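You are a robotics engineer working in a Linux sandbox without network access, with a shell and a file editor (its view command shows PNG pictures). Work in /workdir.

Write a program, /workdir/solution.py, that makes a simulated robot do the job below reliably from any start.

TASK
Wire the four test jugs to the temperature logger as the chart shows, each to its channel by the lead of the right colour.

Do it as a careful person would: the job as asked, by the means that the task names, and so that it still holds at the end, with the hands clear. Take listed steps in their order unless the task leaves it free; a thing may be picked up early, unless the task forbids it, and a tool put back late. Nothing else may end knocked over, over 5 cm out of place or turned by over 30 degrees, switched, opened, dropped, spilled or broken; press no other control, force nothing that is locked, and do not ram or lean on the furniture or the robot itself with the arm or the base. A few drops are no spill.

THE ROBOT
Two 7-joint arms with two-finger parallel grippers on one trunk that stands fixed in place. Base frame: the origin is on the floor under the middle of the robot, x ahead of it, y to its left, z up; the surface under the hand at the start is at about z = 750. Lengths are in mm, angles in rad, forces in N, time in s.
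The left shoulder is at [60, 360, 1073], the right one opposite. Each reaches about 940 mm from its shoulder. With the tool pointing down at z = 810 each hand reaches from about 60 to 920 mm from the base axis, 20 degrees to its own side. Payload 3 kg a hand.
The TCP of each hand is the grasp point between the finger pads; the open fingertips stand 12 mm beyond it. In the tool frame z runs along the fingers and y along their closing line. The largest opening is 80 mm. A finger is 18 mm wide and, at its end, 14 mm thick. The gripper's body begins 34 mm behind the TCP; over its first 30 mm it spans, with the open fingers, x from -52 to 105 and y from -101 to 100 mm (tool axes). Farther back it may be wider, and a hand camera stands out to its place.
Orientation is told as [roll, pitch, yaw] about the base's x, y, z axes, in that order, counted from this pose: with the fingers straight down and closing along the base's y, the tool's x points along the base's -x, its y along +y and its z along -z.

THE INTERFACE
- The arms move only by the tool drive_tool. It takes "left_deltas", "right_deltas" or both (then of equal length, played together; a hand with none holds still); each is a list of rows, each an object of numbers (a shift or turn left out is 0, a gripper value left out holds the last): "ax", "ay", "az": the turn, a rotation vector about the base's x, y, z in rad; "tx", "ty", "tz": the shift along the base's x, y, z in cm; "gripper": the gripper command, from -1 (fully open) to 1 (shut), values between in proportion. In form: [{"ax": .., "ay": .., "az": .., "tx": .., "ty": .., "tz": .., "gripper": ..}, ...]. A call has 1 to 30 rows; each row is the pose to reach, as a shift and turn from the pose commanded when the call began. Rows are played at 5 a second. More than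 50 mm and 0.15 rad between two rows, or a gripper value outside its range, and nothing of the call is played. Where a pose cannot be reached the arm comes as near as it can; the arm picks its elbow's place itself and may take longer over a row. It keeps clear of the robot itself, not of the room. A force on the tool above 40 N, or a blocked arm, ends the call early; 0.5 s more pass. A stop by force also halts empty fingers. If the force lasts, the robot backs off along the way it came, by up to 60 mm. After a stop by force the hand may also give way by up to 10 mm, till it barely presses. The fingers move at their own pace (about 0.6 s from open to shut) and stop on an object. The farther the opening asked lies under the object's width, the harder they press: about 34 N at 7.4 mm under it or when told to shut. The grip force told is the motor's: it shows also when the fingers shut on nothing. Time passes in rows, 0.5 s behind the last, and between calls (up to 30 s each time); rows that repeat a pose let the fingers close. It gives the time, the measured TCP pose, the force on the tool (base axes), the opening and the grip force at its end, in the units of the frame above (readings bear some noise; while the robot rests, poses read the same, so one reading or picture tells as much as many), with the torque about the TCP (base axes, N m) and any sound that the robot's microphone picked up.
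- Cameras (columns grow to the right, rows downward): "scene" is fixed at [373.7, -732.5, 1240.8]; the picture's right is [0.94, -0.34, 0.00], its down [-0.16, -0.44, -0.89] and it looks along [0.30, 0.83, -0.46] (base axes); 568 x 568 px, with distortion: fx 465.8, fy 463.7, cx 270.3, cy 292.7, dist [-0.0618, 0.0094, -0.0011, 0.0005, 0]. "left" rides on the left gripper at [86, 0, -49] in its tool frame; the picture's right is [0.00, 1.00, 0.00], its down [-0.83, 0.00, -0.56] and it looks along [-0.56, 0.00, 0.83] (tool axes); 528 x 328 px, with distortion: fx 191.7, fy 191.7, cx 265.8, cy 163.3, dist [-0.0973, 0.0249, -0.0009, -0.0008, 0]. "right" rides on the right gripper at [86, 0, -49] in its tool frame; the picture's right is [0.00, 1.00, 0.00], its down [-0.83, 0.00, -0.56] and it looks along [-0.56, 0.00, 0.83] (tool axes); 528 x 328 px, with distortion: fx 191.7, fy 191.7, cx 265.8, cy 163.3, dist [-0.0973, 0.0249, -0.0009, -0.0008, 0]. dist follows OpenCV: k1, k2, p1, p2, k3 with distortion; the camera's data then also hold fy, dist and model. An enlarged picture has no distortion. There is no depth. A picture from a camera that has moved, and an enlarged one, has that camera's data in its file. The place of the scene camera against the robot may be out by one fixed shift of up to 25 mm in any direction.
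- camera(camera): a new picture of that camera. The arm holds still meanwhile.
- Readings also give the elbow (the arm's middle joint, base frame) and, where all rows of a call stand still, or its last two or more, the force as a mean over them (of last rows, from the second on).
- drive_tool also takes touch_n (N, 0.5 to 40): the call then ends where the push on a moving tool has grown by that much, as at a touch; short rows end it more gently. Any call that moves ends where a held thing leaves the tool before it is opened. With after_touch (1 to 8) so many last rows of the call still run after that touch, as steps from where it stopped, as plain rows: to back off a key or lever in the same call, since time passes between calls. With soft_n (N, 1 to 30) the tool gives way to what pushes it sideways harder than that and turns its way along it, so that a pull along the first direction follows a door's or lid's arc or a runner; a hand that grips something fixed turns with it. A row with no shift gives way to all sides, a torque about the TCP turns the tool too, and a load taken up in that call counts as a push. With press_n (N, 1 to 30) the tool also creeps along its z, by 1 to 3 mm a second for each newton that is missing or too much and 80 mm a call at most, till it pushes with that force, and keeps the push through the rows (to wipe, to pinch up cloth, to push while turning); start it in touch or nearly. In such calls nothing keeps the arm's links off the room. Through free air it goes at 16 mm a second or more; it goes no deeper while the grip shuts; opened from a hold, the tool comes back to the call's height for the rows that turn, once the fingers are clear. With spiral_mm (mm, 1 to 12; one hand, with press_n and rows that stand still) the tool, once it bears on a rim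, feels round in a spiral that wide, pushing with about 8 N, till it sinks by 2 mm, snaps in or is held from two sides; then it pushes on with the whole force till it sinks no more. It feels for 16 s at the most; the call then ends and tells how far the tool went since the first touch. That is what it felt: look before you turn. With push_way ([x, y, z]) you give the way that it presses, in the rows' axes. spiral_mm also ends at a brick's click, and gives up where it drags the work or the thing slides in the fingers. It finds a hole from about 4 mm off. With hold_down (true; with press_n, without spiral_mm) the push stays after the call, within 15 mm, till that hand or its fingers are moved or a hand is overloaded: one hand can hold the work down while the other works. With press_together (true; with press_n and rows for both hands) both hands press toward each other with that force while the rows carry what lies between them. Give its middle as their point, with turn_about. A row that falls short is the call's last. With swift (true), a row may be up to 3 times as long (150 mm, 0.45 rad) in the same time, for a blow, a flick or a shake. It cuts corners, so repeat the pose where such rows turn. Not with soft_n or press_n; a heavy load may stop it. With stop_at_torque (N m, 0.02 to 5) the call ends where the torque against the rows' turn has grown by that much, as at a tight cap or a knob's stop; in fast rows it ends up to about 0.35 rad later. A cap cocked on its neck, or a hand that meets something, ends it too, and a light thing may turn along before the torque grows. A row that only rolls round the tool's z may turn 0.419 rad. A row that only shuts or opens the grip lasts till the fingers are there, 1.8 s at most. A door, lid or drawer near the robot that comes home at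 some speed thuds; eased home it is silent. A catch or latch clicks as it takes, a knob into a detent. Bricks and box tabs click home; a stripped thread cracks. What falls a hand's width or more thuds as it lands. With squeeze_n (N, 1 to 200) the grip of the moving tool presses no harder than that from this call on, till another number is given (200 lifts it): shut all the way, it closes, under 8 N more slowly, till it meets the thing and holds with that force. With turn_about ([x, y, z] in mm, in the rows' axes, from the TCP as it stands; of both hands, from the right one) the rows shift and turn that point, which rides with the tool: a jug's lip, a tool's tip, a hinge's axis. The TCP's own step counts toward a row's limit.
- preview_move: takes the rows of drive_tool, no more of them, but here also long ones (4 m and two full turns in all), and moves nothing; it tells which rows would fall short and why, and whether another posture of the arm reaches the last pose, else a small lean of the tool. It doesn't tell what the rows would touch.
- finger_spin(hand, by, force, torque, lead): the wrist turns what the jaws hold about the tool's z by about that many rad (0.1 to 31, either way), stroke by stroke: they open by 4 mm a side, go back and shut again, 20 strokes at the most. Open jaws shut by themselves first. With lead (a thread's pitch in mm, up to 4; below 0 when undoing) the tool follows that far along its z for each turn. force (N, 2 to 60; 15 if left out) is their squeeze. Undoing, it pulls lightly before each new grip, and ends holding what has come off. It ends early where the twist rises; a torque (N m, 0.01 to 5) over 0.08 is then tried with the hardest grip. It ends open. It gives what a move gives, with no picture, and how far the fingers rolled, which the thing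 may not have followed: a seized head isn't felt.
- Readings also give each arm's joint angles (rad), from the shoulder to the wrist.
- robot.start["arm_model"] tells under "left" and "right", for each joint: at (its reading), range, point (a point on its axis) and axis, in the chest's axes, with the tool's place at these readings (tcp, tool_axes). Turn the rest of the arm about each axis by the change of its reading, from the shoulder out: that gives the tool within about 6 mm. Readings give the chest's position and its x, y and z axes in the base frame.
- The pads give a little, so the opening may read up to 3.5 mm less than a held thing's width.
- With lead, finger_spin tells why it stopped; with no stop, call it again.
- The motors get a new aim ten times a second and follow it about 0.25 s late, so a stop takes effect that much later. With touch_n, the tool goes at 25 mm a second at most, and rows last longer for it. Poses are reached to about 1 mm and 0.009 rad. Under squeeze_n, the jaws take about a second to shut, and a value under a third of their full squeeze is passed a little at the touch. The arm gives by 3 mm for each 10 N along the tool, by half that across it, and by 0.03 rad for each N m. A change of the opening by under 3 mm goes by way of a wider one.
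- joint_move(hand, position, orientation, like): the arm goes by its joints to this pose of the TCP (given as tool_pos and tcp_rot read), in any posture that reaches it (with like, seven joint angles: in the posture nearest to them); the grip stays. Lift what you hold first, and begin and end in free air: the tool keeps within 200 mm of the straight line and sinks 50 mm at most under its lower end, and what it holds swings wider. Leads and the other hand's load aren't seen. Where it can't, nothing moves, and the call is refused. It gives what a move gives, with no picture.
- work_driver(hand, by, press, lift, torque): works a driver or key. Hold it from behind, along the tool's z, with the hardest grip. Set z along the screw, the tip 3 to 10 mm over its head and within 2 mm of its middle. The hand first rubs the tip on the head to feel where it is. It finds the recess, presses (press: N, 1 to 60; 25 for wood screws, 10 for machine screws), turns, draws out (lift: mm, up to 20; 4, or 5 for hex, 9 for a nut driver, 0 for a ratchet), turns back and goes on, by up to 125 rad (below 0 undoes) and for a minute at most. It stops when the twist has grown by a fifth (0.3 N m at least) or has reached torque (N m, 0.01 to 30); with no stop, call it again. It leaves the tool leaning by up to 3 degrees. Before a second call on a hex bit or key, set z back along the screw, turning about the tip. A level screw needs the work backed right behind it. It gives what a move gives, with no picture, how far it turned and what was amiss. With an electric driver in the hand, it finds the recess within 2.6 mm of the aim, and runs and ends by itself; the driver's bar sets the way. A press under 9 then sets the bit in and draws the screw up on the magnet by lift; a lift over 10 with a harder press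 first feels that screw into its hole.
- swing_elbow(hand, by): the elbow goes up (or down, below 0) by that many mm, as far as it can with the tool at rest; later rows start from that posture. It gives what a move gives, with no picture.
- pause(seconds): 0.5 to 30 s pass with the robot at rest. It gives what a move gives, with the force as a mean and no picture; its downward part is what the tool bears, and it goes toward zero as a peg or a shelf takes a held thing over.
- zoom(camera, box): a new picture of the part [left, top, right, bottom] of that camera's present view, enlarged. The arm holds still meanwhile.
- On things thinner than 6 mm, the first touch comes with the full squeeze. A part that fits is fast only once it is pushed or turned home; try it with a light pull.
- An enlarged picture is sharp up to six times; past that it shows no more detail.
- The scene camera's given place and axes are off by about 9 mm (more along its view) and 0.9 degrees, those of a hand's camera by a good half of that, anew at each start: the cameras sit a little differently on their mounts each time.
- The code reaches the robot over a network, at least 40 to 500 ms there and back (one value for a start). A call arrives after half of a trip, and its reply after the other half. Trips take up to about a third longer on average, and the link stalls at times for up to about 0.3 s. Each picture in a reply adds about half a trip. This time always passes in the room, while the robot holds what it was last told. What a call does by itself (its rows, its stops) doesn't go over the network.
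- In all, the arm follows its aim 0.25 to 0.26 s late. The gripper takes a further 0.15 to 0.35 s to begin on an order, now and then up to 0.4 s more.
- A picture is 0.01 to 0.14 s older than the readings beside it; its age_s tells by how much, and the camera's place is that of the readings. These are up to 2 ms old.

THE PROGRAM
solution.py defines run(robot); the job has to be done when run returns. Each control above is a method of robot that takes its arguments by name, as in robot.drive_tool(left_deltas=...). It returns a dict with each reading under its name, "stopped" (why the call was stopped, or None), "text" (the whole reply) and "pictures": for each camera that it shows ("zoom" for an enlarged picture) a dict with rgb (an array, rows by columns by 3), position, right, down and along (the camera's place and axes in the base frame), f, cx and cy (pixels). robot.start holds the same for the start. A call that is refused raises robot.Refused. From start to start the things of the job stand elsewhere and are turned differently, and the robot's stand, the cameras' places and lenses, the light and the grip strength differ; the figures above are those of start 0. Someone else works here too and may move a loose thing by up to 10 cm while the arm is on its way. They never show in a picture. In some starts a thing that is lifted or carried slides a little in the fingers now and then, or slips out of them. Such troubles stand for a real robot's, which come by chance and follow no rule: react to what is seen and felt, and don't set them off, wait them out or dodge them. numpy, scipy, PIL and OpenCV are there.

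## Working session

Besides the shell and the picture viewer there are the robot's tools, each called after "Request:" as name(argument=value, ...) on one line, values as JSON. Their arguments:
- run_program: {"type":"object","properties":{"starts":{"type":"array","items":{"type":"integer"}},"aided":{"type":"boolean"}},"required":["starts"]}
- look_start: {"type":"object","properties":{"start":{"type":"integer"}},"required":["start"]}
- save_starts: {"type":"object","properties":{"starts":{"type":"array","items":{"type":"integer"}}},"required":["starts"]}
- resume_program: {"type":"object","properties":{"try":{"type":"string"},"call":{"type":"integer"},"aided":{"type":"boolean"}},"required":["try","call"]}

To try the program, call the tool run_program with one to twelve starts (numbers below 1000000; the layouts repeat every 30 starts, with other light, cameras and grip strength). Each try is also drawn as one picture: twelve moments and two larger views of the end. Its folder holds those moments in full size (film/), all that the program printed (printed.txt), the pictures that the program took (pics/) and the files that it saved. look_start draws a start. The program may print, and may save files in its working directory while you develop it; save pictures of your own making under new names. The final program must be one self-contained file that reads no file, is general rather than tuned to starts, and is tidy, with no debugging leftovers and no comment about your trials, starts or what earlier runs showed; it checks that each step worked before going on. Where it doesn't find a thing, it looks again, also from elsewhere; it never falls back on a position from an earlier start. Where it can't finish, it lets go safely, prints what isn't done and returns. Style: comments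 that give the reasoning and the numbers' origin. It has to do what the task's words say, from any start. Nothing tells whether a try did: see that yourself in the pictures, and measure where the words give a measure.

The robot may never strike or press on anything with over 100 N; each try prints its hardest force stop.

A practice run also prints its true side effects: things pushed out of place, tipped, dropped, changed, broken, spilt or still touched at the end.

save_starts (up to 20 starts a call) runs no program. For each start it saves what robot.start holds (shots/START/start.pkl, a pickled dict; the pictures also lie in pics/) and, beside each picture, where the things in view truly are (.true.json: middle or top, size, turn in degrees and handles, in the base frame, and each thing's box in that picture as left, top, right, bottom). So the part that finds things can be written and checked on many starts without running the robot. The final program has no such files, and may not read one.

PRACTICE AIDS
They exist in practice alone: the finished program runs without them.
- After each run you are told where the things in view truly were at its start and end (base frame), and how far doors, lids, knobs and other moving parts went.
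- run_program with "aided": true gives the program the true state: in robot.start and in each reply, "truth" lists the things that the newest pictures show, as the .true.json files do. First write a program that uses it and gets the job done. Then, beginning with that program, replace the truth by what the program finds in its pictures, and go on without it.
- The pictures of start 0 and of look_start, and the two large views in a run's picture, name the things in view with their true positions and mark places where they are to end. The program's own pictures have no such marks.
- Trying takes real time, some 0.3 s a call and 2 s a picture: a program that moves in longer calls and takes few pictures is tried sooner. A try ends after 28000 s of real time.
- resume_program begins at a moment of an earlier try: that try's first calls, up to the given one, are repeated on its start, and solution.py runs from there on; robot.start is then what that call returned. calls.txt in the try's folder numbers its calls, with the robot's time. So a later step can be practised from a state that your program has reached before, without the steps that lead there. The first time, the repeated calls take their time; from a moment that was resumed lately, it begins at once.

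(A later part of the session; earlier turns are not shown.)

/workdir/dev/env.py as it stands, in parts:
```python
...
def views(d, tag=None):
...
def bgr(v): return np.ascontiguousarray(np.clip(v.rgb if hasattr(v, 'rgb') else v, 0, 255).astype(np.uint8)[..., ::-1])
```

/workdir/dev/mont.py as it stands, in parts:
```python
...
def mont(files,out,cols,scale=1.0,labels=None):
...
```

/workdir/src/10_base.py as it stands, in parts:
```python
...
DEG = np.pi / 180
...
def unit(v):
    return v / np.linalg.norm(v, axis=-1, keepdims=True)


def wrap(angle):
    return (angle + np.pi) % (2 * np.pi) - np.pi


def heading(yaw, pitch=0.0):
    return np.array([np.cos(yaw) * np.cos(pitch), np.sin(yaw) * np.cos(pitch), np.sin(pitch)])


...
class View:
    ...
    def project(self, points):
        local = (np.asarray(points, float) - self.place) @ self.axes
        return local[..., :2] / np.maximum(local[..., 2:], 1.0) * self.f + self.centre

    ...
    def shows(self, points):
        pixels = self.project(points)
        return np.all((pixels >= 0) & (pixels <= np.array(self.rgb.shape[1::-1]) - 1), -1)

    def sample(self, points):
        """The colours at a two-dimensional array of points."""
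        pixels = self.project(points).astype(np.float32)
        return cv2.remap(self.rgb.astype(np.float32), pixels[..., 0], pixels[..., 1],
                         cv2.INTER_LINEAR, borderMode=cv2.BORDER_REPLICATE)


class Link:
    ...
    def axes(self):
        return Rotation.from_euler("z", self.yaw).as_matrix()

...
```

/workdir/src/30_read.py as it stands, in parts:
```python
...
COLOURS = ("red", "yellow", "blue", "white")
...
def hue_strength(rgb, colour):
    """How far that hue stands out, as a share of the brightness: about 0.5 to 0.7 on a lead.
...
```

```bash
cd /workdir && cat src/20_rig.py src/30_read.py
```

```text
# ---------------------------------------------------------------------------- the rig

def dark_ovals(view):
    """Centres and long axes (pixels) of the oval spots that are darker than their ground."""
    grey = cv2.GaussianBlur(view.rgb.mean(2).astype(np.float32), (0, 0), 0.7)
    ground = cv2.morphologyEx(grey, cv2.MORPH_CLOSE, np.ones((25, 25)))
    ovals = []
    for level in (0.6, 0.7, 0.5):
        dark = (grey < level * ground).astype(np.uint8)
        for outline in cv2.findContours(dark, cv2.RETR_LIST, cv2.CHAIN_APPROX_NONE)[0]:
            if len(outline) < 12:
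                continue
            (x, y), (short, long), _ = cv2.fitEllipse(outline)
            if short <= 0.4 * long or any(np.hypot(x - o[0], y - o[1]) < 3 and long < o[2] + 3
                                          for o in ovals):
                continue
            if abs(cv2.contourArea(outline) / (np.pi / 4 * short * long) - 1) < 0.1:
                ovals.append((x, y, long))
    return np.reshape(ovals, (-1, 3))


def find_channels(view):
    """The logger's sockets, left to right: four rings of the right size, evenly in a row."""
    ovals = dark_ovals(view)
    ovals = ovals[view.rays(ovals[:, :2])[:, 2] < -0.2]
    spots = view.on_plane(ovals[:, :2], 2, CHANNEL_HEIGHT)
    sizes = ovals[:, 2] / view.f * ((spots - view.place) @ view.axes[:, 2])
    spots = spots[(sizes > 0.6 * CHANNEL_RING) & (sizes < 1.5 * CHANNEL_RING)]
    best, best_miss = None, 4.0
    for first, last in itertools.permutations(spots, 2):
        span = first - last
        if abs(np.linalg.norm(span) - 3 * CHANNEL_PITCH) < 15 and span[1] > 2.3 * CHANNEL_PITCH:
            row = np.linspace(first, last, 4)
            miss = np.linalg.norm(row[:, None] - spots, axis=2).min(1).max()
            if miss < best_miss and all(socket_centre(view, spot, CHANNEL_RING, 5, unit(span))
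                                        is not None for spot in row):
                best, best_miss = row, miss
    return best


def upright_grid(centre, half_width, half_height, step, left=(0, 1, 0)):
    """Points of an upright patch that faces the robot, ordered as a person in front sees it."""
    across, down = np.meshgrid(np.arange(-half_width, half_width + step / 2, step),
                               np.arange(-half_height, half_height + step / 2, step))
    return centre - across[..., None] * np.asarray(left) - down[..., None] * UP


def socket_centre(view, guess, diameter, reach, left=(0, 1, 0)):
    """The middle of the dark disc of that diameter within reach of guess, or None.

    The picture is rectified on to the rig's front, where a socket is a true circle; one that
    a finger or a lead partly hides is not round, and is left out.
    """
    step = 0.25
    half = reach + diameter
    grid = upright_grid(guess, half, half, step, left)
    grey = cv2.GaussianBlur(view.sample(grid).mean(2), (0, 0), 1.0)
    ground = cv2.morphologyEx(grey, cv2.MORPH_CLOSE, np.ones((int(1.4 * diameter / step),) * 2))
    dark = ((grey < 0.6 * ground) & view.shows(grid)).astype(np.uint8)
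    found = []
    for outline in cv2.findContours(dark, cv2.RETR_LIST, cv2.CHAIN_APPROX_NONE)[0]:
        moments = cv2.moments(outline)
        if abs(2 * step * np.sqrt(moments["m00"] / np.pi) / diameter - 1) > 0.25:
            continue
        middle = np.array([moments["m10"], moments["m01"]]) / moments["m00"]
        radii = np.linalg.norm(outline[:, 0] - middle, axis=1)
        across, down = middle * step - half
        if radii.std() < 0.08 * radii.mean() and np.hypot(across, down) < reach:
            found.append((radii.std(), guess - across * np.asarray(left) - down * UP))
    return min(found, key=lambda item: item[0])[1] if found else None


def locate_logger(arms):
    """Look ahead from one place after another until the row of four sockets shows."""
    for ahead, aside, reach in ((470, 170, 700), (470, 120, 820), (420, 170, 600)):
        for middle in (0, 160):
            for arm in arms:
                arm.move(pose([ahead, arm.side * (aside + middle / 2), 290], 0, 25 * DEG),
                         opening=FULL_OPENING)
                row = find_channels(arm.look([[reach, arm.side * middle + y, CHANNEL_HEIGHT]
                                              for y in (-170, 170)], 70))
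                if row is not None:
                    return row
    raise Trouble("the logger's sockets are not to be seen")


def sight_sockets(arm, sockets):
    """See the sockets from seven poses; gives (socket number, view, pixel) for each sighting.

    The camera's place on the hand shows only when the hand turns, hence the spread in yaw and
    lean. Each pose keeps the sockets out from behind the fingers.
    """
    channels, jugs = [0, 1, 2, 3], [4, 5] if arm.side > 0 else [6, 7]
    near = channels[::arm.side][:2]
    sightings = []
    for x, y, z, yaw, lean, numbers in (
            (-130, 330, 295, -40, 25, jugs), (-90, 242, 275, 0, 25, jugs),
            (-130, 120, 295, 40, 25, jugs + near), (-110, 10, 160, 35, 5, channels),
            (-70, 20, 110, 0, 25, channels), (-110, 90, 160, -40, 5, channels),
            (-150, 200, 290, 0, 25, channels + jugs)):
        arm.move(pose([x, arm.side * y, z], arm.side * yaw * DEG, lean * DEG))
        view = arm.look(sockets[numbers], 25)
        for number in numbers:
            size = CHANNEL_RING if number in channels else JUG_HOLE
            centre = socket_centre(view, sockets[number], size, 18)
            if centre is not None:
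                sightings.append((number, view, view.project(centre)))
    return sightings


def adjust(sightings, sockets):
    """Solve for both cameras' mounting errors and all sockets, so that the rays meet."""
    mount_spread = np.tile([4, 4, 4, DEG / 2, DEG / 2, DEG / 2], 2)     # data sheet

    def misses(values):
        mounts, places = values[:12].reshape(2, 6), values[12:].reshape(-1, 3)
        result = []
        for mount, seen in zip(mounts, sightings):
            for number, view, pixel in seen:
                view = view.remounted(mount)
                result.append(np.cross(places[number] - view.place, view.rays(pixel)))
        return np.array(result)

    fit = least_squares(lambda v: np.r_[misses(v).ravel() / 0.25, v[:12] / mount_spread],
                        np.r_[np.zeros(12), sockets.ravel()], loss="soft_l1", x_scale="jac")
    miss = np.median(np.linalg.norm(misses(fit.x), axis=1))
    return fit.x[:12].reshape(2, 6), fit.x[12:].reshape(-1, 3), miss


def centre_frame_on(link, channels, all_sockets):
    """Origin on the table under the middle of the logger's front, x into it, y to the left."""
    slope = np.polyfit(all_sockets[:, 1], all_sockets[:, 0], 1)[0]
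    in_base = link.origin + all_sockets @ link.axes.T
    link.shift_frame(channels.mean(0) - CHANNEL_HEIGHT * UP, -np.arctan(slope))
    return link.from_base(in_base)


def survey(link, arms):
    """Find the eight sockets (channels, then jugs, left to right) and calibrate the cameras."""
    channels = locate_logger(arms)
    sockets = np.vstack([centre_frame_on(link, channels, channels),
                         [[0, y, JUG_SOCKET_HEIGHT] for y in JUG_OFFSETS]])
    arms[1].park()
    sightings = [[], []]
    for _ in range(3):
        for arm, seen in zip(arms, sightings):
            seen += sight_sockets(arm, sockets)
            arm.park()
        mounts, found, miss = adjust(sightings, sockets)
        counts = np.bincount([s[0] for seen in sightings for s in seen], minlength=8)
        sockets = np.where(counts[:, None] >= 2, found, sockets)
        dbg('survey', counts, miss, np.round(mounts[:, :3], 1).tolist(), np.round(mounts[:, 3:] / DEG, 2).tolist())  # DEV
        if counts.min() >= 2 and miss < 1.0:
            for arm, mount in zip(arms, mounts):
                arm.mount_error = mount
            return centre_frame_on(link, sockets[:4], sockets)
    raise Trouble("not all sockets could be located")


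# ---------------------------------------------------------------------------- reading

COLOURS = ("red", "yellow", "blue", "white")


def ramp(value, low, high):
    return np.clip((value - low) / (high - low), 0, 1)


def hue_strength(rgb, colour):
    """How far that hue stands out, as a share of the brightness: about 0.5 to 0.7 on a lead.

    The cameras' colour casts are up to a tenth, so greys stay under about 0.15.
    """
    red, green, blue = np.moveaxis(np.asarray(rgb, np.float32), -1, 0)
    excess = {"red": red - green - np.maximum(green - blue, 0),
              "yellow": np.minimum(red, green) - blue,
              "blue": blue - np.maximum(red, green),
              "green": np.minimum(green - red, 3 * (green - blue) + 0.15 * green)}[colour]
    return excess / (np.max(rgb, -1) + 8.0)


def glyph_shape(mask):
    """A glyph scaled to one size and blurred, as a unit vector, so that typefaces agree."""
    x, y, width, height = cv2.boundingRect(mask.astype(np.uint8))
    small = cv2.resize(mask[y:y + height, x:x + width].astype(np.float32), (18, 24),
                       interpolation=cv2.INTER_AREA)
    small = cv2.GaussianBlur(small, (0, 0), 1.2).ravel()
    return unit(small - small.mean() + 1e-6)


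def last_glyph(grey):
    """The rightmost whole character on a label."""
    dark = grey < (np.percentile(grey, 2) + np.percentile(grey, 80)) / 2
    _, labels, boxes, _ = cv2.connectedComponentsWithStats(dark.astype(np.uint8))
    rows, columns = grey.shape
    whole = [(x, index) for index, (x, y, w, h, ink) in enumerate(boxes)
             if x > 0 and y > 0 and x + w < columns and y + h < rows
             and h > 0.35 * rows and ink > 0.15 * h * h]     # scraps of a frame are thinner
    if not whole:
        raise Trouble("a label shows no character")
    return glyph_shape(labels == max(whole)[1])


def read_labels(patches, characters):
    """Which label ends in which character, given that each one occurs once."""
    def drawn(character, font):
        canvas = np.zeros((160, 160), np.uint8)
        return glyph_shape(cv2.putText(canvas, character, (30, 120), font, 4, 1, 12))

    fonts = (cv2.FONT_HERSHEY_SIMPLEX, cv2.FONT_HERSHEY_COMPLEX)
    likeness = np.array([[max(last_glyph(patch) @ drawn(c, font) for font in fonts)
                          for c in characters] for patch in patches])
    labels, chosen = linear_sum_assignment(-likeness)
    dbg('read', np.round(likeness[labels, chosen], 2), np.round(np.sort(likeness, 1)[:, -2], 2))  # DEV
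    if likeness[labels, chosen].min() < 0.4:
        raise Trouble("a label is not legible")
    return [characters[index] for index in chosen]


def chart_boxes(grey):
    """The chart's eight framed boxes as (x, y, width, height): each column from the top."""
    ground = cv2.morphologyEx(grey, cv2.MORPH_CLOSE, np.ones((11, 11)))
    for level in (0.88, 0.92, 0.8, 0.95):
        lines = (grey < level * ground).astype(np.uint8)
        outlines, tree = cv2.findContours(lines, cv2.RETR_CCOMP, cv2.CHAIN_APPROX_SIMPLE)
        boxes = []
        for index, outline in enumerate(outlines):
            x, y, w, h = cv2.boundingRect(outline)
            is_hole = tree[0, index, 3] >= 0
            if is_hole and h > 25 and 2 < w / h < 4 and cv2.contourArea(outline) > 0.82 * w * h:
                boxes.append((x, y, w, h))
        if len(boxes) == 8:
            boxes.sort()
            return [sorted(column, key=lambda box: box[1]) for column in (boxes[:4], boxes[4:])]
    raise Trouble("the chart's eight boxes are not all in view")


def parse_chart(view, middle):
    """The chart's rows as (jug letter, colour, channel digit)."""
    rgb = view.sample(upright_grid(middle, 260, 140, 0.6))
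    grey = cv2.GaussianBlur(rgb.mean(2), (0, 0), 0.8)
    jugs, channels = chart_boxes(grey)
    letters = read_labels([grey[y:y + h, x:x + w] for x, y, w, h in jugs], "ABCD")
    digits = read_labels([grey[y:y + h, x:x + w] for x, y, w, h in channels], "1234")
    # The drawn lead joins a row's boxes. The white one is the one with the least of any hue.
    gaps = [rgb[y:y + h, x + w:other[0]] for (x, y, w, h), other in zip(jugs, channels)]
    shares = [[np.mean(hue_strength(gap, c) > 0.3) for c in COLOURS[:3]] + [0.05] for gap in gaps]
    colours = [COLOURS[index] for index in np.argmax(shares, 1)]
    if len(set(colours)) < 4:
        raise Trouble("the chart's colours are not clear")
    return list(zip(letters, colours, digits))


def read_wiring(arms, sockets):
    """Read the chart and the labels; gives {colour: (its channel, its jug)}, as Sockets."""
    def read_patches(centres, half_width, half_height):
        return lambda view: [view.sample(upright_grid(c, half_width, half_height, 0.3)).mean(2)
                             for c in centres]

    # The chart stands some 200 mm behind the logger's front, with its rows about 260 mm up.
    middle = np.array([200.0, 0.0, 260.0])
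    # A channel's name is 18 mm over its socket; a jug's is low on the front of its holder.
    channel_labels = sockets[:4] + 18 * UP
    jug_labels = sockets[4:] * [0, 1, 0] + [-12, 0, 38]
    reason = None
    for shift in ([0, 0, 0], [-40, 20, 30], [10, -20, 50]):
        try:
            letter_patches = []
            for arm, labels in zip(arms, (jug_labels[:2], jug_labels[2:])):
                arm.move(pose(labels.mean(0) + [-90, 0, 100] + shift, 0, 20 * DEG))
                letter_patches += read_patches(labels, 17, 18)(arm.look(labels, 35))
                arm.park()
            arm = arms[0]
            arm.move(pose(np.add([-90, 20, 130], shift), 0, 20 * DEG))
            digit_patches = read_patches(channel_labels, 22, 9)(arm.look(channel_labels, 30))
            arm.move(pose(np.add([-110, 0, 400], shift), 0, 30 * DEG))
            chart = arm.look(middle + [[0, 210, 100], [0, -210, -110], [0, -210, 100]])
            arm.park()
            letters = read_labels(letter_patches, "ABCD")
            digits = read_labels(digit_patches, "1234")
            return {colour: (Socket(f"channel {digit}", sockets[digits.index(digit)]),
                             Socket(f"jug {letter}", sockets[4 + letters.index(letter)]))
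                    for letter, colour, digit in parse_chart(chart, middle)}
        except Trouble as trouble:
            reason = trouble
            dbg('read again:', trouble)  # DEV
    raise reason


class Socket:
    def __init__(self, name, place):
        self.name, self.place = name, place
```

```bash
cd /workdir && cat dev/exp2.py dev/env.py dev/mont.py dev/geo.py
```

```text
def run(robot):
    link = Link(robot); arms = [Arm(link, h) for h in HANDS]
    S = survey(link, arms)
    dbg(link.origin, link.yaw / DEG)
    W = read_wiring(arms, S); dbg({c: (a.name, b.name) for c, (a, b) in W.items()})
    for arm in arms:
        s = arm.side
        arm.move(pose([-90, s * 270, 275], 0, -18 * DEG), opening=80); arm.look([[-290, s * 270 - 230, 0], [10, s * 270 + 230, 0]])
        P = [p for p in DEVS['plugs'] if p['c'][1] * s > 0 and 'tail' in p]
        held = 0
        for p in sorted(P, key=lambda p: (p['name'] != 'white', p['c'][1] % 7)):
            d = unit(p['c'] - p['tail']); yaw = np.arctan2(d[1], d[0]); c = p['c'] - 9 * d
            try:
              if c[0] > -118 or abs(yaw) > 2:
                g = pose(c + 50 * UP, yaw - s * np.pi / 2, 15 * DEG); g[0] = min(g[0], -75)
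                arm.move(g + np.r_[-20, 0, 60, 0, 0, 0], g, opening=42); arm.look([c], 50)
              else:
                g = pose(c - 4 * d + 8 * UP, yaw, 15 * DEG)
                arm.move(g + np.r_[0, 0, 90, 0, 0, 0], g + np.r_[0, 0, 35, 0, 0, 0], opening=26); arm.look([c - 32 * d, c + 50 * d], 15)
                if held < 2:
                    held += 1
                    arm.drive(arm.steps([g + np.r_[0, 0, 8, 0, 0, 0]], 12)); arm.drive(arm.steps([g - np.r_[0, 0, 4, 0, 0, 0]], 1.2), touch_n=2.5)
                    z = arm.pose[2]
                    arm.move(arm.pose + np.r_[0, 0, 1, 0, 0, 0])
                    dbg('touch', z, 'w', arm.grip(0), arm.pose - g); g = arm.pose
                    arm.move(g + np.r_[0, 0, 40, 0, 0, 0]); arm.look([arm.pose[:3] - 3 * UP], 24)
                    arm.move(pose([-62, s * 185, 224], 0, 15 * DEG) if held == 1 else pose([-62, s * 75, 51], 0, 15 * DEG)); arm.look([arm.pose[:3] - 3 * UP], 24)
                    arm.move(g + np.r_[0, 0, 40, 0, 0, 0], g + np.r_[0, 0, 4, 0, 0, 0]); arm.grip(26)
              arm.move(arm.pose + np.r_[-20, 0, 90, 0, 0, 0])
            except Trouble as t: dbg(t); arm.move(arm.pose + np.r_[-20, 0, 90, 0, 0, 0], opening=30)
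        arm.move(pose([-90, s * 200, 275], 0, -18 * DEG), opening=80); arm.look([[-290, s * 200 - 230, 0], [10, s * 200 + 230, 0]])
        arm.park()
import glob, pickle, sys, os, time
from mont import mont
for _f in sorted(glob.glob('/workdir/src/[0-9]*.py')): exec(compile(open(_f).read(), _f, 'exec'))
def dbg(*a): pass
def views(d, tag=None):
    if not os.path.isdir(d): d = glob.glob(f'/workdir/runs/{d}')[0]
    out = []
    with open(d + '/views.pkl', 'rb') as f:
        while True:
            try: r = pickle.load(f)
            except EOFError: break
            if tag and r['tag'] != tag: continue
            v = View(cv2.imdecode(r['png'], 1), r['place'], r['axes'], r['f'], r['centre']); v.d = r; v.n = r['n']; v.run = os.path.basename(d); out.append(v)
    return out
def bgr(v): return np.ascontiguousarray(np.clip(v.rgb if hasattr(v, 'rgb') else v, 0, 255).astype(np.uint8)[..., ::-1])
import sys,cv2,numpy as np
def mont(files,out,cols,scale=1.0,labels=None):
    ims=[cv2.imread(f) if isinstance(f,str) else f for f in files]
    ims=[cv2.resize(i,None,fx=scale,fy=scale,interpolation=cv2.INTER_AREA if scale<1 else cv2.INTER_CUBIC) if scale!=1 else i.copy() for i in ims]
    h=max(i.shape[0] for i in ims);w=max(i.shape[1] for i in ims)
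    rows=(len(ims)+cols-1)//cols
    M=np.zeros((rows*h,cols*w,3),np.uint8)
    for k,i in enumerate(ims):
        if i.ndim==2: i=cv2.cvtColor(i,cv2.COLOR_GRAY2BGR)
        lab=labels[k] if labels else (files[k][-28:] if isinstance(files[k],str) else '')
        cv2.putText(i,str(lab),(3,14),0,0.45,(0,255,255),1)
        M[k//cols*h:k//cols*h+i.shape[0],k%cols*w:k%cols*w+i.shape[1]]=i
    cv2.imwrite(out,M)
if __name__=='__main__':
    mont(sys.argv[4:],sys.argv[1],int(sys.argv[2]),float(sys.argv[3]))
import numpy as np, cv2, pickle
def load(d,n): return pickle.load(open(f'{d}/{n}.pkl','rb'))
def KD(p): return np.array([[p['f'],0,p['cx']],[0,p.get('fy',p['f']),p['cy']],[0,0,1.]]), np.array(p.get('dist',np.zeros(5)),float)
def RR(p): return np.array([p['right'],p['down'],p['along']]).T
def ray(p,uv):
    K,D=KD(p); x=cv2.undistortPoints(np.array(uv,float).reshape(1,1,2),K,D).ravel()
    d=RR(p)@np.r_[x,1]; return np.array(p['position']),d/np.linalg.norm(d)
def tri(*obs):
    A=np.zeros((3,3));b=np.zeros(3); rs=[ray(p,uv) for p,uv in obs]
    for o,d in rs:
        M=np.eye(3)-np.outer(d,d);A+=M;b+=M@o
    X=np.linalg.solve(A,b)
    return np.round(X,1),[round(float(np.linalg.norm(np.cross(X-o,d))),1) for o,d in rs]
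def proj(p,X):
    K,D=KD(p); c=(np.array(X,float).reshape(-1,3)-p['position'])@RR(p)
    x=c[:,0]/c[:,2];y=c[:,1]/c[:,2];r=x*x+y*y;k=1+D[0]*r+D[1]*r*r
    xd=x*k+2*D[2]*x*y+D[3]*(r+2*x*x); yd=y*k+D[2]*(r+2*y*y)+2*D[3]*x*y
    return np.c_[xd*K[0,0]+K[0,2],yd*K[1,1]+K[1,2]]
def ortho(p,o,u,v,nu,nv,res):
    a,b=np.meshgrid(np.arange(nu)*res,np.arange(nv)*res)
    X=np.array(o,float)+a[...,None]*np.array(u,float)+b[...,None]*np.array(v,float)
    m=proj(p,X).reshape(nv,nu,2).astype(np.float32)
    return cv2.remap(p['rgb'][...,::-1].copy(),m[...,0],m[...,1],cv2.INTER_CUBIC)
def grid(im,res,step,u0=0,su=1,v0=0,sv=1):
    im=im.copy(); o=im.copy()
    for k in np.arange(0,im.shape[1]*res,step): cv2.line(o,(int(k/res),0),(int(k/res),im.shape[0]),(0,255,255),1)
    for k in np.arange(0,im.shape[0]*res,step): cv2.line(o,(0,int(k/res)),(im.shape[1],int(k/res)),(0,255,255),1)
    im=cv2.addWeighted(im,.8,o,.2,0)
    for k in np.arange(0,im.shape[1]*res,step): cv2.putText(im,f'{u0+su*k:.0f}',(int(k/res)+1,10),0,.35,(0,255,255))
    for k in np.arange(0,im.shape[0]*res,step): cv2.putText(im,f'{v0+sv*k:.0f}',(0,int(k/res)-1),0,.35,(0,255,255))
    return im
def blobs(p,box=None):
    g=cv2.cvtColor(p['rgb'],cv2.COLOR_RGB2GRAY).astype(np.float32)
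    bg=cv2.morphologyEx(g,cv2.MORPH_CLOSE,np.ones((31,31)))
    m=(g<0.6*bg).astype(np.uint8)
    out=[]
    for c in cv2.findContours(m,cv2.RETR_LIST,cv2.CHAIN_APPROX_NONE)[0]:
        if len(c)<8: continue
        (x,y),(a,b),t=cv2.fitEllipse(c); A=cv2.contourArea(c)
        if a>0 and abs(A/(np.pi*a*b/4)-1)<.08 and a/b>.55: out.append((round(x,1),round(y,1),round(a,1),round(b,1)))
    return out
```

```bash
cd /workdir && rm -f v/*; cat > dev/t5.py <<'E'
import sys; sys.path.insert(0,'dev')
from env import *
ims=[];labs=[]
for s in (10,15,4,6):
    V=views(f'008_start{s}','run')
    for v in V:
        if v.d['pose'][2]>270 and abs(v.d['pose'][1])>250: ims.append(bgr(v)); labs.append(f'{s} {v.n}')
mont(ims,'v/a.png',2,1.0,labs)
V=views('008_start10','read_wiring'); print([ (v.n, v.d['pose'].round(0)) for v in V])
mont([bgr(v) for v in V if v.d['pose'][2]>350],'v/b.png',2,1.0)
E
python3 dev/t5.py; ls runs/008_start10 runs/008_start10/film
```

```text
[(35, array([-102.,  243.,  137.,    0.,    0.,   -0.])), (38, array([-101., -243.,  138.,    0.,    0.,   -0.])), (41, array([-91.,  20., 130.,  -0.,   0.,   0.])), (43, array([-110.,    1.,  400.,    0.,    1.,   -0.])), (46, array([-141.,  264.,  168.,    0.,    0.,    0.])), (49, array([-142., -223.,  168.,    0.,    0.,   -0.])), (52, array([-128.,   40.,  161.,    0.,    0.,   -0.])), (54, array([-151.,   20.,  430.,    0.,    1.,   -0.]))]
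runs/008_start10:
calls.txt
film
film.png
log.txt
pics
printed.txt
solution.py
trace.txt
views.pkl

runs/008_start10/film:
00_0s.png
01_12s.png
02_31s.png
03_42s.png
04_60s.png
05_74s.png
06_93s.png
07_107s.png
08_127s.png
09_143s.png
10_171s.png
11_185s.png
```

View /workdir/v/a.png

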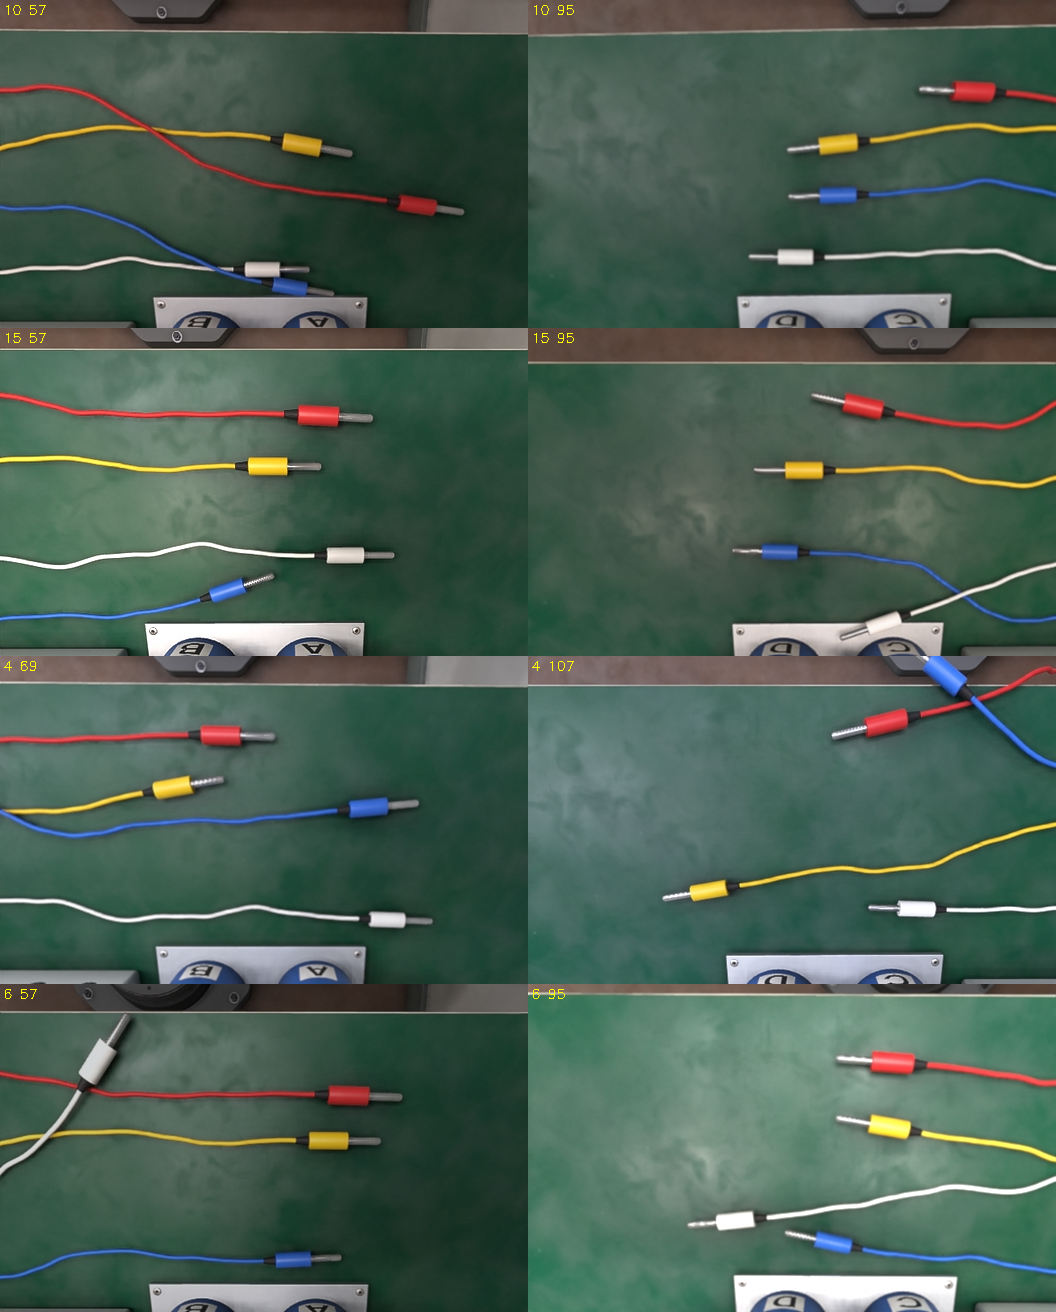

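View /workdir/v/b.png

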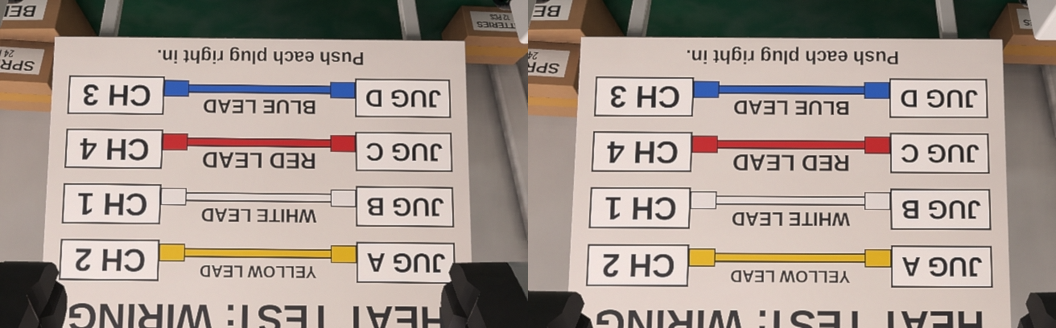

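View /workdir/start0/pics/000_scene.png

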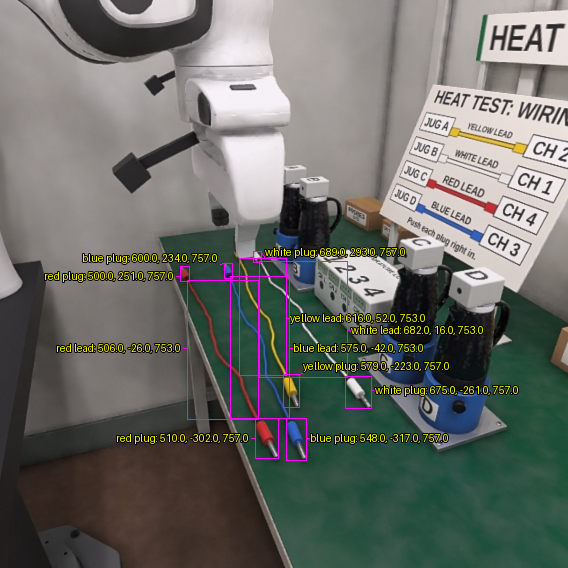

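```bash
cd /workdir && rm -f v/*; cat > dev/t5.py <<'E'
import sys; sys.path.insert(0,'dev')
from env import *
ims=[];labs=[]
for s in (15,25,10):
    V=views(f'008_start{s}','run')
    for v in V:
        if v.d['width']<20: ims.append(bgr(v)); labs.append(f'{s} {v.n} f{v.f:.0f}')
print(len(ims))
mont(ims[:12],'v/a.png',3,0.75,labs)
E
python3 dev/t5.py
```

```text
24
```

View /workdir/v/a.png

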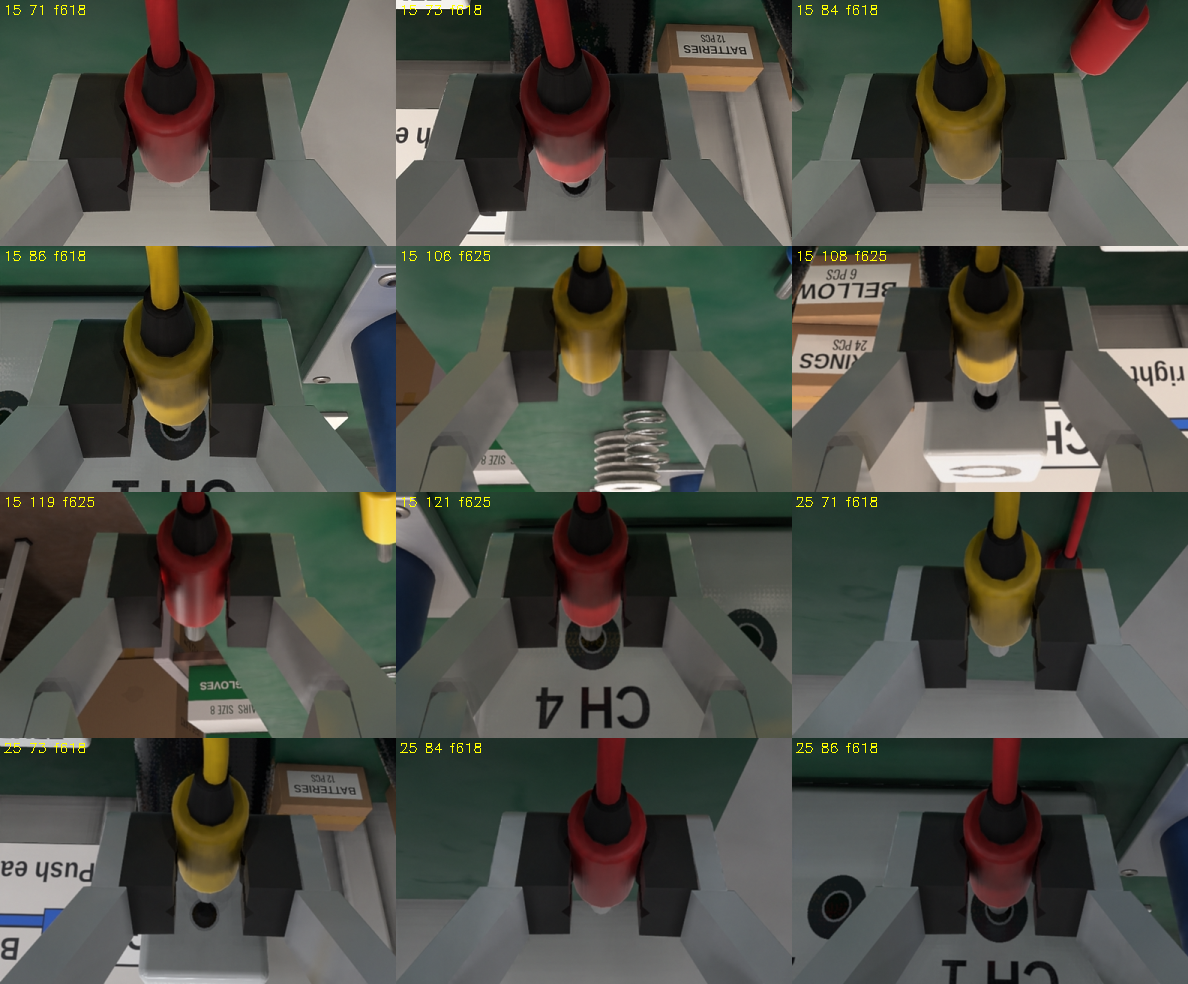

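```bash
cd /workdir && cat > src/40_plug.py <<'E'

# ---------------------------------------------------------------------------- seeing plugs

# A plug, measured in close-ups, along its axis from the middle of its coloured body: a black
# cone that relieves the cable, the body, and a steel pin.
RELIEF_END, BODY_END, PIN_END = -29.0, 17.0, 47.0
BODY_RADIUS, PIN_RADIUS, CABLE_RADIUS = 7.5, 3.2, 2.3
BODY, RELIEF, PIN = range(3)


class Plug:
    """A plug as seen: state is [x, y, z, yaw, pitch]; match is 0 to 1, about 0.7 when clear."""

    def __init__(self, colour, state, match=0.0):
        self.colour, self.state, self.match = colour, np.asarray(state, float), match
        self.place, self.yaw, self.pitch = self.state[:3], wrap(state[3]), state[4]
        self.axis = heading(self.yaw, self.pitch)

    def at(self, distance):
        return self.place + distance * self.axis
    def __repr__(self): return f'<{self.colour} {self.place.round(1)} {self.yaw / DEG:.0f} {self.pitch / DEG:.1f} m{self.match:.2f}>'  # DEV


def plug_outline():
    """Parts, points and outward normals of a plug's outline.

    Coordinates are along the axis, across the view, and towards a camera behind the point.
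    """
    rows = []
    for part, first, last, count in ((BODY, (-15, BODY_RADIUS), (15, BODY_RADIUS), 8),
                                     (RELIEF, (-28, 3.2), (-20, 4.8), 4),
                                     (PIN, (24, PIN_RADIUS), (44, PIN_RADIUS), 4)):
        rows += [(part, along, side * radius, 0, 0, side, 0)
                 for along, radius in np.linspace(first, last, count) for side in (-1, 1)]
    for part, along, radius, way, count in ((BODY, -16.6, 7.2, -1, 8), (BODY, 16.6, 7.2, 1, 8),
                                            (RELIEF, -17, 5.3, 1, 6), (PIN, 46.5, 2.8, 1, 2)):
        for angle in np.linspace(-1, 1, count):
            across, out = np.sin(angle), way * np.cos(angle)
            rows.append((part, along, radius * across, radius * out, out, across, out))
    rows = np.array(rows)
    return rows[:, 0].astype(int), rows[:, 1:4], rows[:, 4:]


OUTLINE = plug_outline()


def lead_likeness(rgb, colour):
    """A picture in which that lead stands about 1 above the table and the other leads."""
    if colour == "white":
        return np.log(np.min(rgb, -1) + 20.0)
    return np.clip(hue_strength(rgb, colour), 0, 0.5) / 0.5


class OutlineMatcher:
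    """Tells how well plug poses agree with the edges in one picture."""

    def __init__(self, view, colour):
        self.view, self.blurred = view, {}
        rgb = view.rgb.astype(np.float32)
        self.parts = np.dstack([lead_likeness(rgb, colour), -1.5 * np.log(rgb.max(2) + 20),
                                lead_likeness(rgb, "white")]).astype(np.float32)

    def match(self, states, gap):
        """The mean step from gap mm inside to gap mm outside the outline, for each state."""
        parts, points, normals = OUTLINE
        view = self.view
        to_camera = view.place - states[:, :3]
        if gap not in self.blurred:
            pixels = gap * view.f / np.median(-to_camera @ view.axes[:, 2])
            self.blurred[gap] = cv2.GaussianBlur(self.parts, (0, 0), np.clip(0.7 * pixels, 0.5, 12))
        axis = heading(states[:, 3], states[:, 4]).T
        across = unit(np.cross(axis, to_camera))
        frames = np.stack([axis, across, np.cross(across, axis)], 1)
        flip = np.ones((len(states), len(parts), 3))
        flip[..., 2] = np.sign(points[:, 0] - np.sum(to_camera * axis, 1, keepdims=True))
        levels = []
        for offset in (-gap, gap):
            spots = states[:, None, :3] + ((points + offset * normals) * flip) @ frames
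            pixels = view.project(spots).astype(np.float32)
            sampled = cv2.remap(self.blurred[gap], pixels, None, cv2.INTER_LINEAR,
                                borderMode=cv2.BORDER_REPLICATE)
            levels.append(sampled[:, np.arange(len(parts)), parts])
        return np.tanh(2 * np.maximum(levels[0] - levels[1], -0.1)).mean(1)

    def fit(self, guess, spread, gaps):
        """The best pose near guess, by sampling and resampling round the best, coarse to fine.

        A slight pull towards the guess decides what the picture leaves open.
        """
        random = np.random.default_rng(0)
        mean, scatter = np.zeros(5), np.eye(5)
        for gap in gaps:
            for _ in range(8):
                tries = random.multivariate_normal(mean, scatter, 500)
                merit = self.match(guess.state + tries * spread, gap) - 0.003 * (tries ** 2).sum(1)
                best = tries[np.argsort(merit)[-50:]]
                scatter = (best - mean).T @ (best - mean) / len(best) * 0.8 + scatter * 0.3
                mean = best.mean(0)
        state = guess.state + mean * spread
        return Plug(guess.colour, state, self.match(state[None], max(gaps[-1], 0.8))[0])


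def level_grid(low, high, step, height):
    """Points of a level patch between two corners, indexed [x, y]."""
    x, y = np.meshgrid(*(np.arange(a, b, step) for a, b in zip(low[:2], high[:2])), indexing="ij")
    return np.dstack([x, y, np.full(x.shape, height)])


def find_plugs(view, colour, low, high):
    """The plugs of that colour that lie between two corners, the clearest first."""
    grid = level_grid(low, high, 2.0, BODY_RADIUS)
    shown = view.shows(grid)
    if not shown.any():
        return []
    likeness = lead_likeness(view.sample(grid), colour)
    # Only a body, not a cable, is still there after 4 mm are taken off all round.
    thick = cv2.erode(likeness, cv2.getStructuringElement(cv2.MORPH_ELLIPSE, (5, 5)))
    spots = grid[shown & (thick > np.percentile(likeness[shown], 30) + 0.4)]
    if not len(spots):
        return []
    matcher = OutlineMatcher(view, colour)
    states = np.array([np.c_[spots, np.tile([yaw, 0], (len(spots), 1))]
                       for yaw in np.arange(0, 360, 10) * DEG])
    matches = np.concatenate([matcher.match(group, 2.0) for group in states])
    states, plugs = states.reshape(-1, 5), []
    while matches.max() > 0.25 and len(plugs) < 4:
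        guess = Plug(colour, states[matches.argmax()])
        plugs.append(matcher.fit(guess, [2, 2, 2, 6 * DEG, 4 * DEG], (1.6, 1.0)))
        matches[np.linalg.norm(states[:, :3] - guess.place, axis=1) < 25] = 0
    return sorted(plugs, key=lambda plug: -plug.match)
E
cat > dev/t6.py <<'E'
import sys; sys.path.insert(0,'dev')
from env import *
def tr(t):
    d=unit(t['c']-t['tail']); return Plug(t['name'],np.r_[t['c']-9*d,np.arctan2(d[1],d[0]),np.arcsin(d[2])])
for s in (10,15,29,4,25,3,14,6):
    for v in views(f'008_start{s}','run'):
        if v.d['pose'][2]>270 and abs(v.d['pose'][1])>250:
            T=[tr(t) for t in v.d['truth'] if 'tail' in t]
            t0=time.time(); o=[]
            for c in COLOURS:
                P=find_plugs(v,c,[-300,-560],[-10,560])
                for p in P:
                    t=min([t for t in T if t.colour==c],key=lambda t:np.linalg.norm(t.place-p.place),default=None)
                    if t and np.linalg.norm(t.place-p.place)<15: o.append(f'{c[0]} {p.match:.2f} {(p.place-t.place).round(0).astype(int)} {wrap(p.yaw-t.yaw)/DEG:.0f}')
                    else: o.append(f'FALSE {c[0]} {p.match:.2f} {p.place[:2].round(0)}')
            print(s,v.n,f'{time.time()-t0:.1f}s',' | '.join(o))
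E
python3 dev/t6.py; nproc
```

```text
10 57 5.4s r 0.79 [-1 -1  3] 0 | y 0.73 [0 0 7] 1 | b 0.68 [-2  0  1] 0 | w 0.88 [-1  0  2] 0 | FALSE w 0.44 [-11. 345.] | FALSE w 0.41 [-10. 140.] | FALSE w 0.37 [-11. 192.]
10 95 1.7s r 0.70 [0 2 1] -2 | y 0.69 [0 1 3] -0 | b 0.70 [-1  1  3] -1 | w 0.78 [-1  2  2] 2 | FALSE w 0.44 [ -12. -139.] | FALSE w 0.42 [ -12. -345.] | FALSE w 0.33 [ -12. -259.]
15 57 6.1s r 0.88 [2 0 3] 2 | y 0.78 [1 0 5] -1 | b 0.73 [0 0 2] -2 | w 0.90 [0 0 1] -0 | FALSE w 0.48 [-21. 334.] | FALSE w 0.42 [-10. 140.] | FALSE w 0.36 [-11. 259.]
15 95 1.1s r 0.74 [0 2 3] 1 | y 0.67 [-1  1  4] -1 | b 0.70 [-2  1  3] 1 | w 0.61 [ 1  2 -6] -178 | FALSE w 0.45 [ -21. -336.] | FALSE w 0.44 [ -11. -140.] | FALSE w 0.34 [ -21. -258.]
29 57 5.2s r 0.82 [1 0 5] 2 | y 0.68 [ 0 -1  4] -0 | b 0.70 [-2 -1  4] -1 | w 0.84 [ 0 -1  3] -2 | FALSE w 0.45 [-12. 344.] | FALSE w 0.44 [-11. 139.] | FALSE w 0.44 [-12. 289.]
29 94 1.4s r 0.77 [0 0 3] 2 | y 0.72 [-2  0  3] 1 | b 0.75 [-1  0  1] 0 | w 0.58 [ 1  0 -5] 177 | FALSE w 0.46 [ -20. -336.] | FALSE w 0.43 [ -11. -140.] | FALSE w 0.38 [ -11. -284.]
4 69 4.1s r 0.77 [ 1 -1  3] 1 | y 0.69 [ 1 -1  3] 1 | b 0.70 [ 0 -1  4] 1 | w 0.79 [1 0 1] -0 | FALSE w 0.47 [-12. 345.] | FALSE w 0.44 [-11. 139.] | FALSE w 0.39 [-12. 289.]
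4 107 1.5s r 0.77 [0 1 2] -1 | y 0.78 [-1  1  2] 1 | b 0.56 [ 1 -1  3] 6 | w 0.79 [-1  2  1] 2 | FALSE w 0.43 [ -12. -139.] | FALSE w 0.43 [ -11. -345.] | FALSE w 0.37 [ -11. -290.]
25 57 4.6s r 0.82 [1 0 3] 2 | y 0.74 [ 1 -1  2] -0 | b 0.70 [-1 -1  3] -2 | w 0.81 [ 0 -1  1] -2 | FALSE w 0.44 [-13. 345.] | FALSE w 0.42 [-12. 139.] | FALSE w 0.37 [-12. 193.]
25 95 1.1s r 0.76 [-2  0  2] -1 | y 0.71 [-3  0  3] -2 | b 0.69 [-4  0  2] -0 | w 0.78 [-3 -1  0] 1 | FALSE w 0.43 [ -14. -140.] | FALSE w 0.43 [ -13. -345.] | FALSE w 0.33 [ -13. -260.]
3 58 4.6s r 0.78 [4 0 1] -1 | y 0.65 [ 1 -2  3] -1 | b 0.76 [ 3 -1  2] -1 | w 0.85 [ 3 -1  0] -0 | FALSE w 0.48 [-20. 333.] | FALSE w 0.43 [-19. 147.] | FALSE w 0.27 [-16. 221.]
14 46 4.5s r 0.79 [ 2 -2  3] 1 | y 0.72 [ 1 -2  4] -0 | b 0.81 [ 1 -2  5] -0 | w 0.89 [ 0 -1  3] -1 | FALSE w 0.48 [-19. 334.] | FALSE w 0.45 [-19. 150.] | FALSE w 0.32 [-248.  196.]
14 84 1.1s r 0.81 [3 0 3] -2 | y 0.77 [0 0 5] 1 | b 0.76 [1 0 4] -0 | w 0.84 [1 0 3] 1 | FALSE w 0.44 [ -11. -345.] | FALSE w 0.42 [ -11. -140.] | FALSE w 0.37 [ -11. -290.]
6 57 5.1s r 0.84 [-1  0  0] 1 | y 0.76 [-2  0  5] -0 | b 0.74 [-2  0  1] -4 | w 0.82 [-1 -1 -3] 1 | FALSE w 0.44 [-12. 347.] | FALSE w 0.41 [-11. 139.] | FALSE w 0.37 [-11. 196.]
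6 95 1.1s r 0.72 [-2  0 -1] -0 | y 0.64 [-2  0  0] -1 | b 0.67 [-2  0  0] -0 | w 0.76 [-2 -3 -3] 0 | FALSE w 0.44 [ -13. -347.] | FALSE w 0.43 [ -14. -140.] | FALSE w 0.40 [ -13. -320.]
2
```

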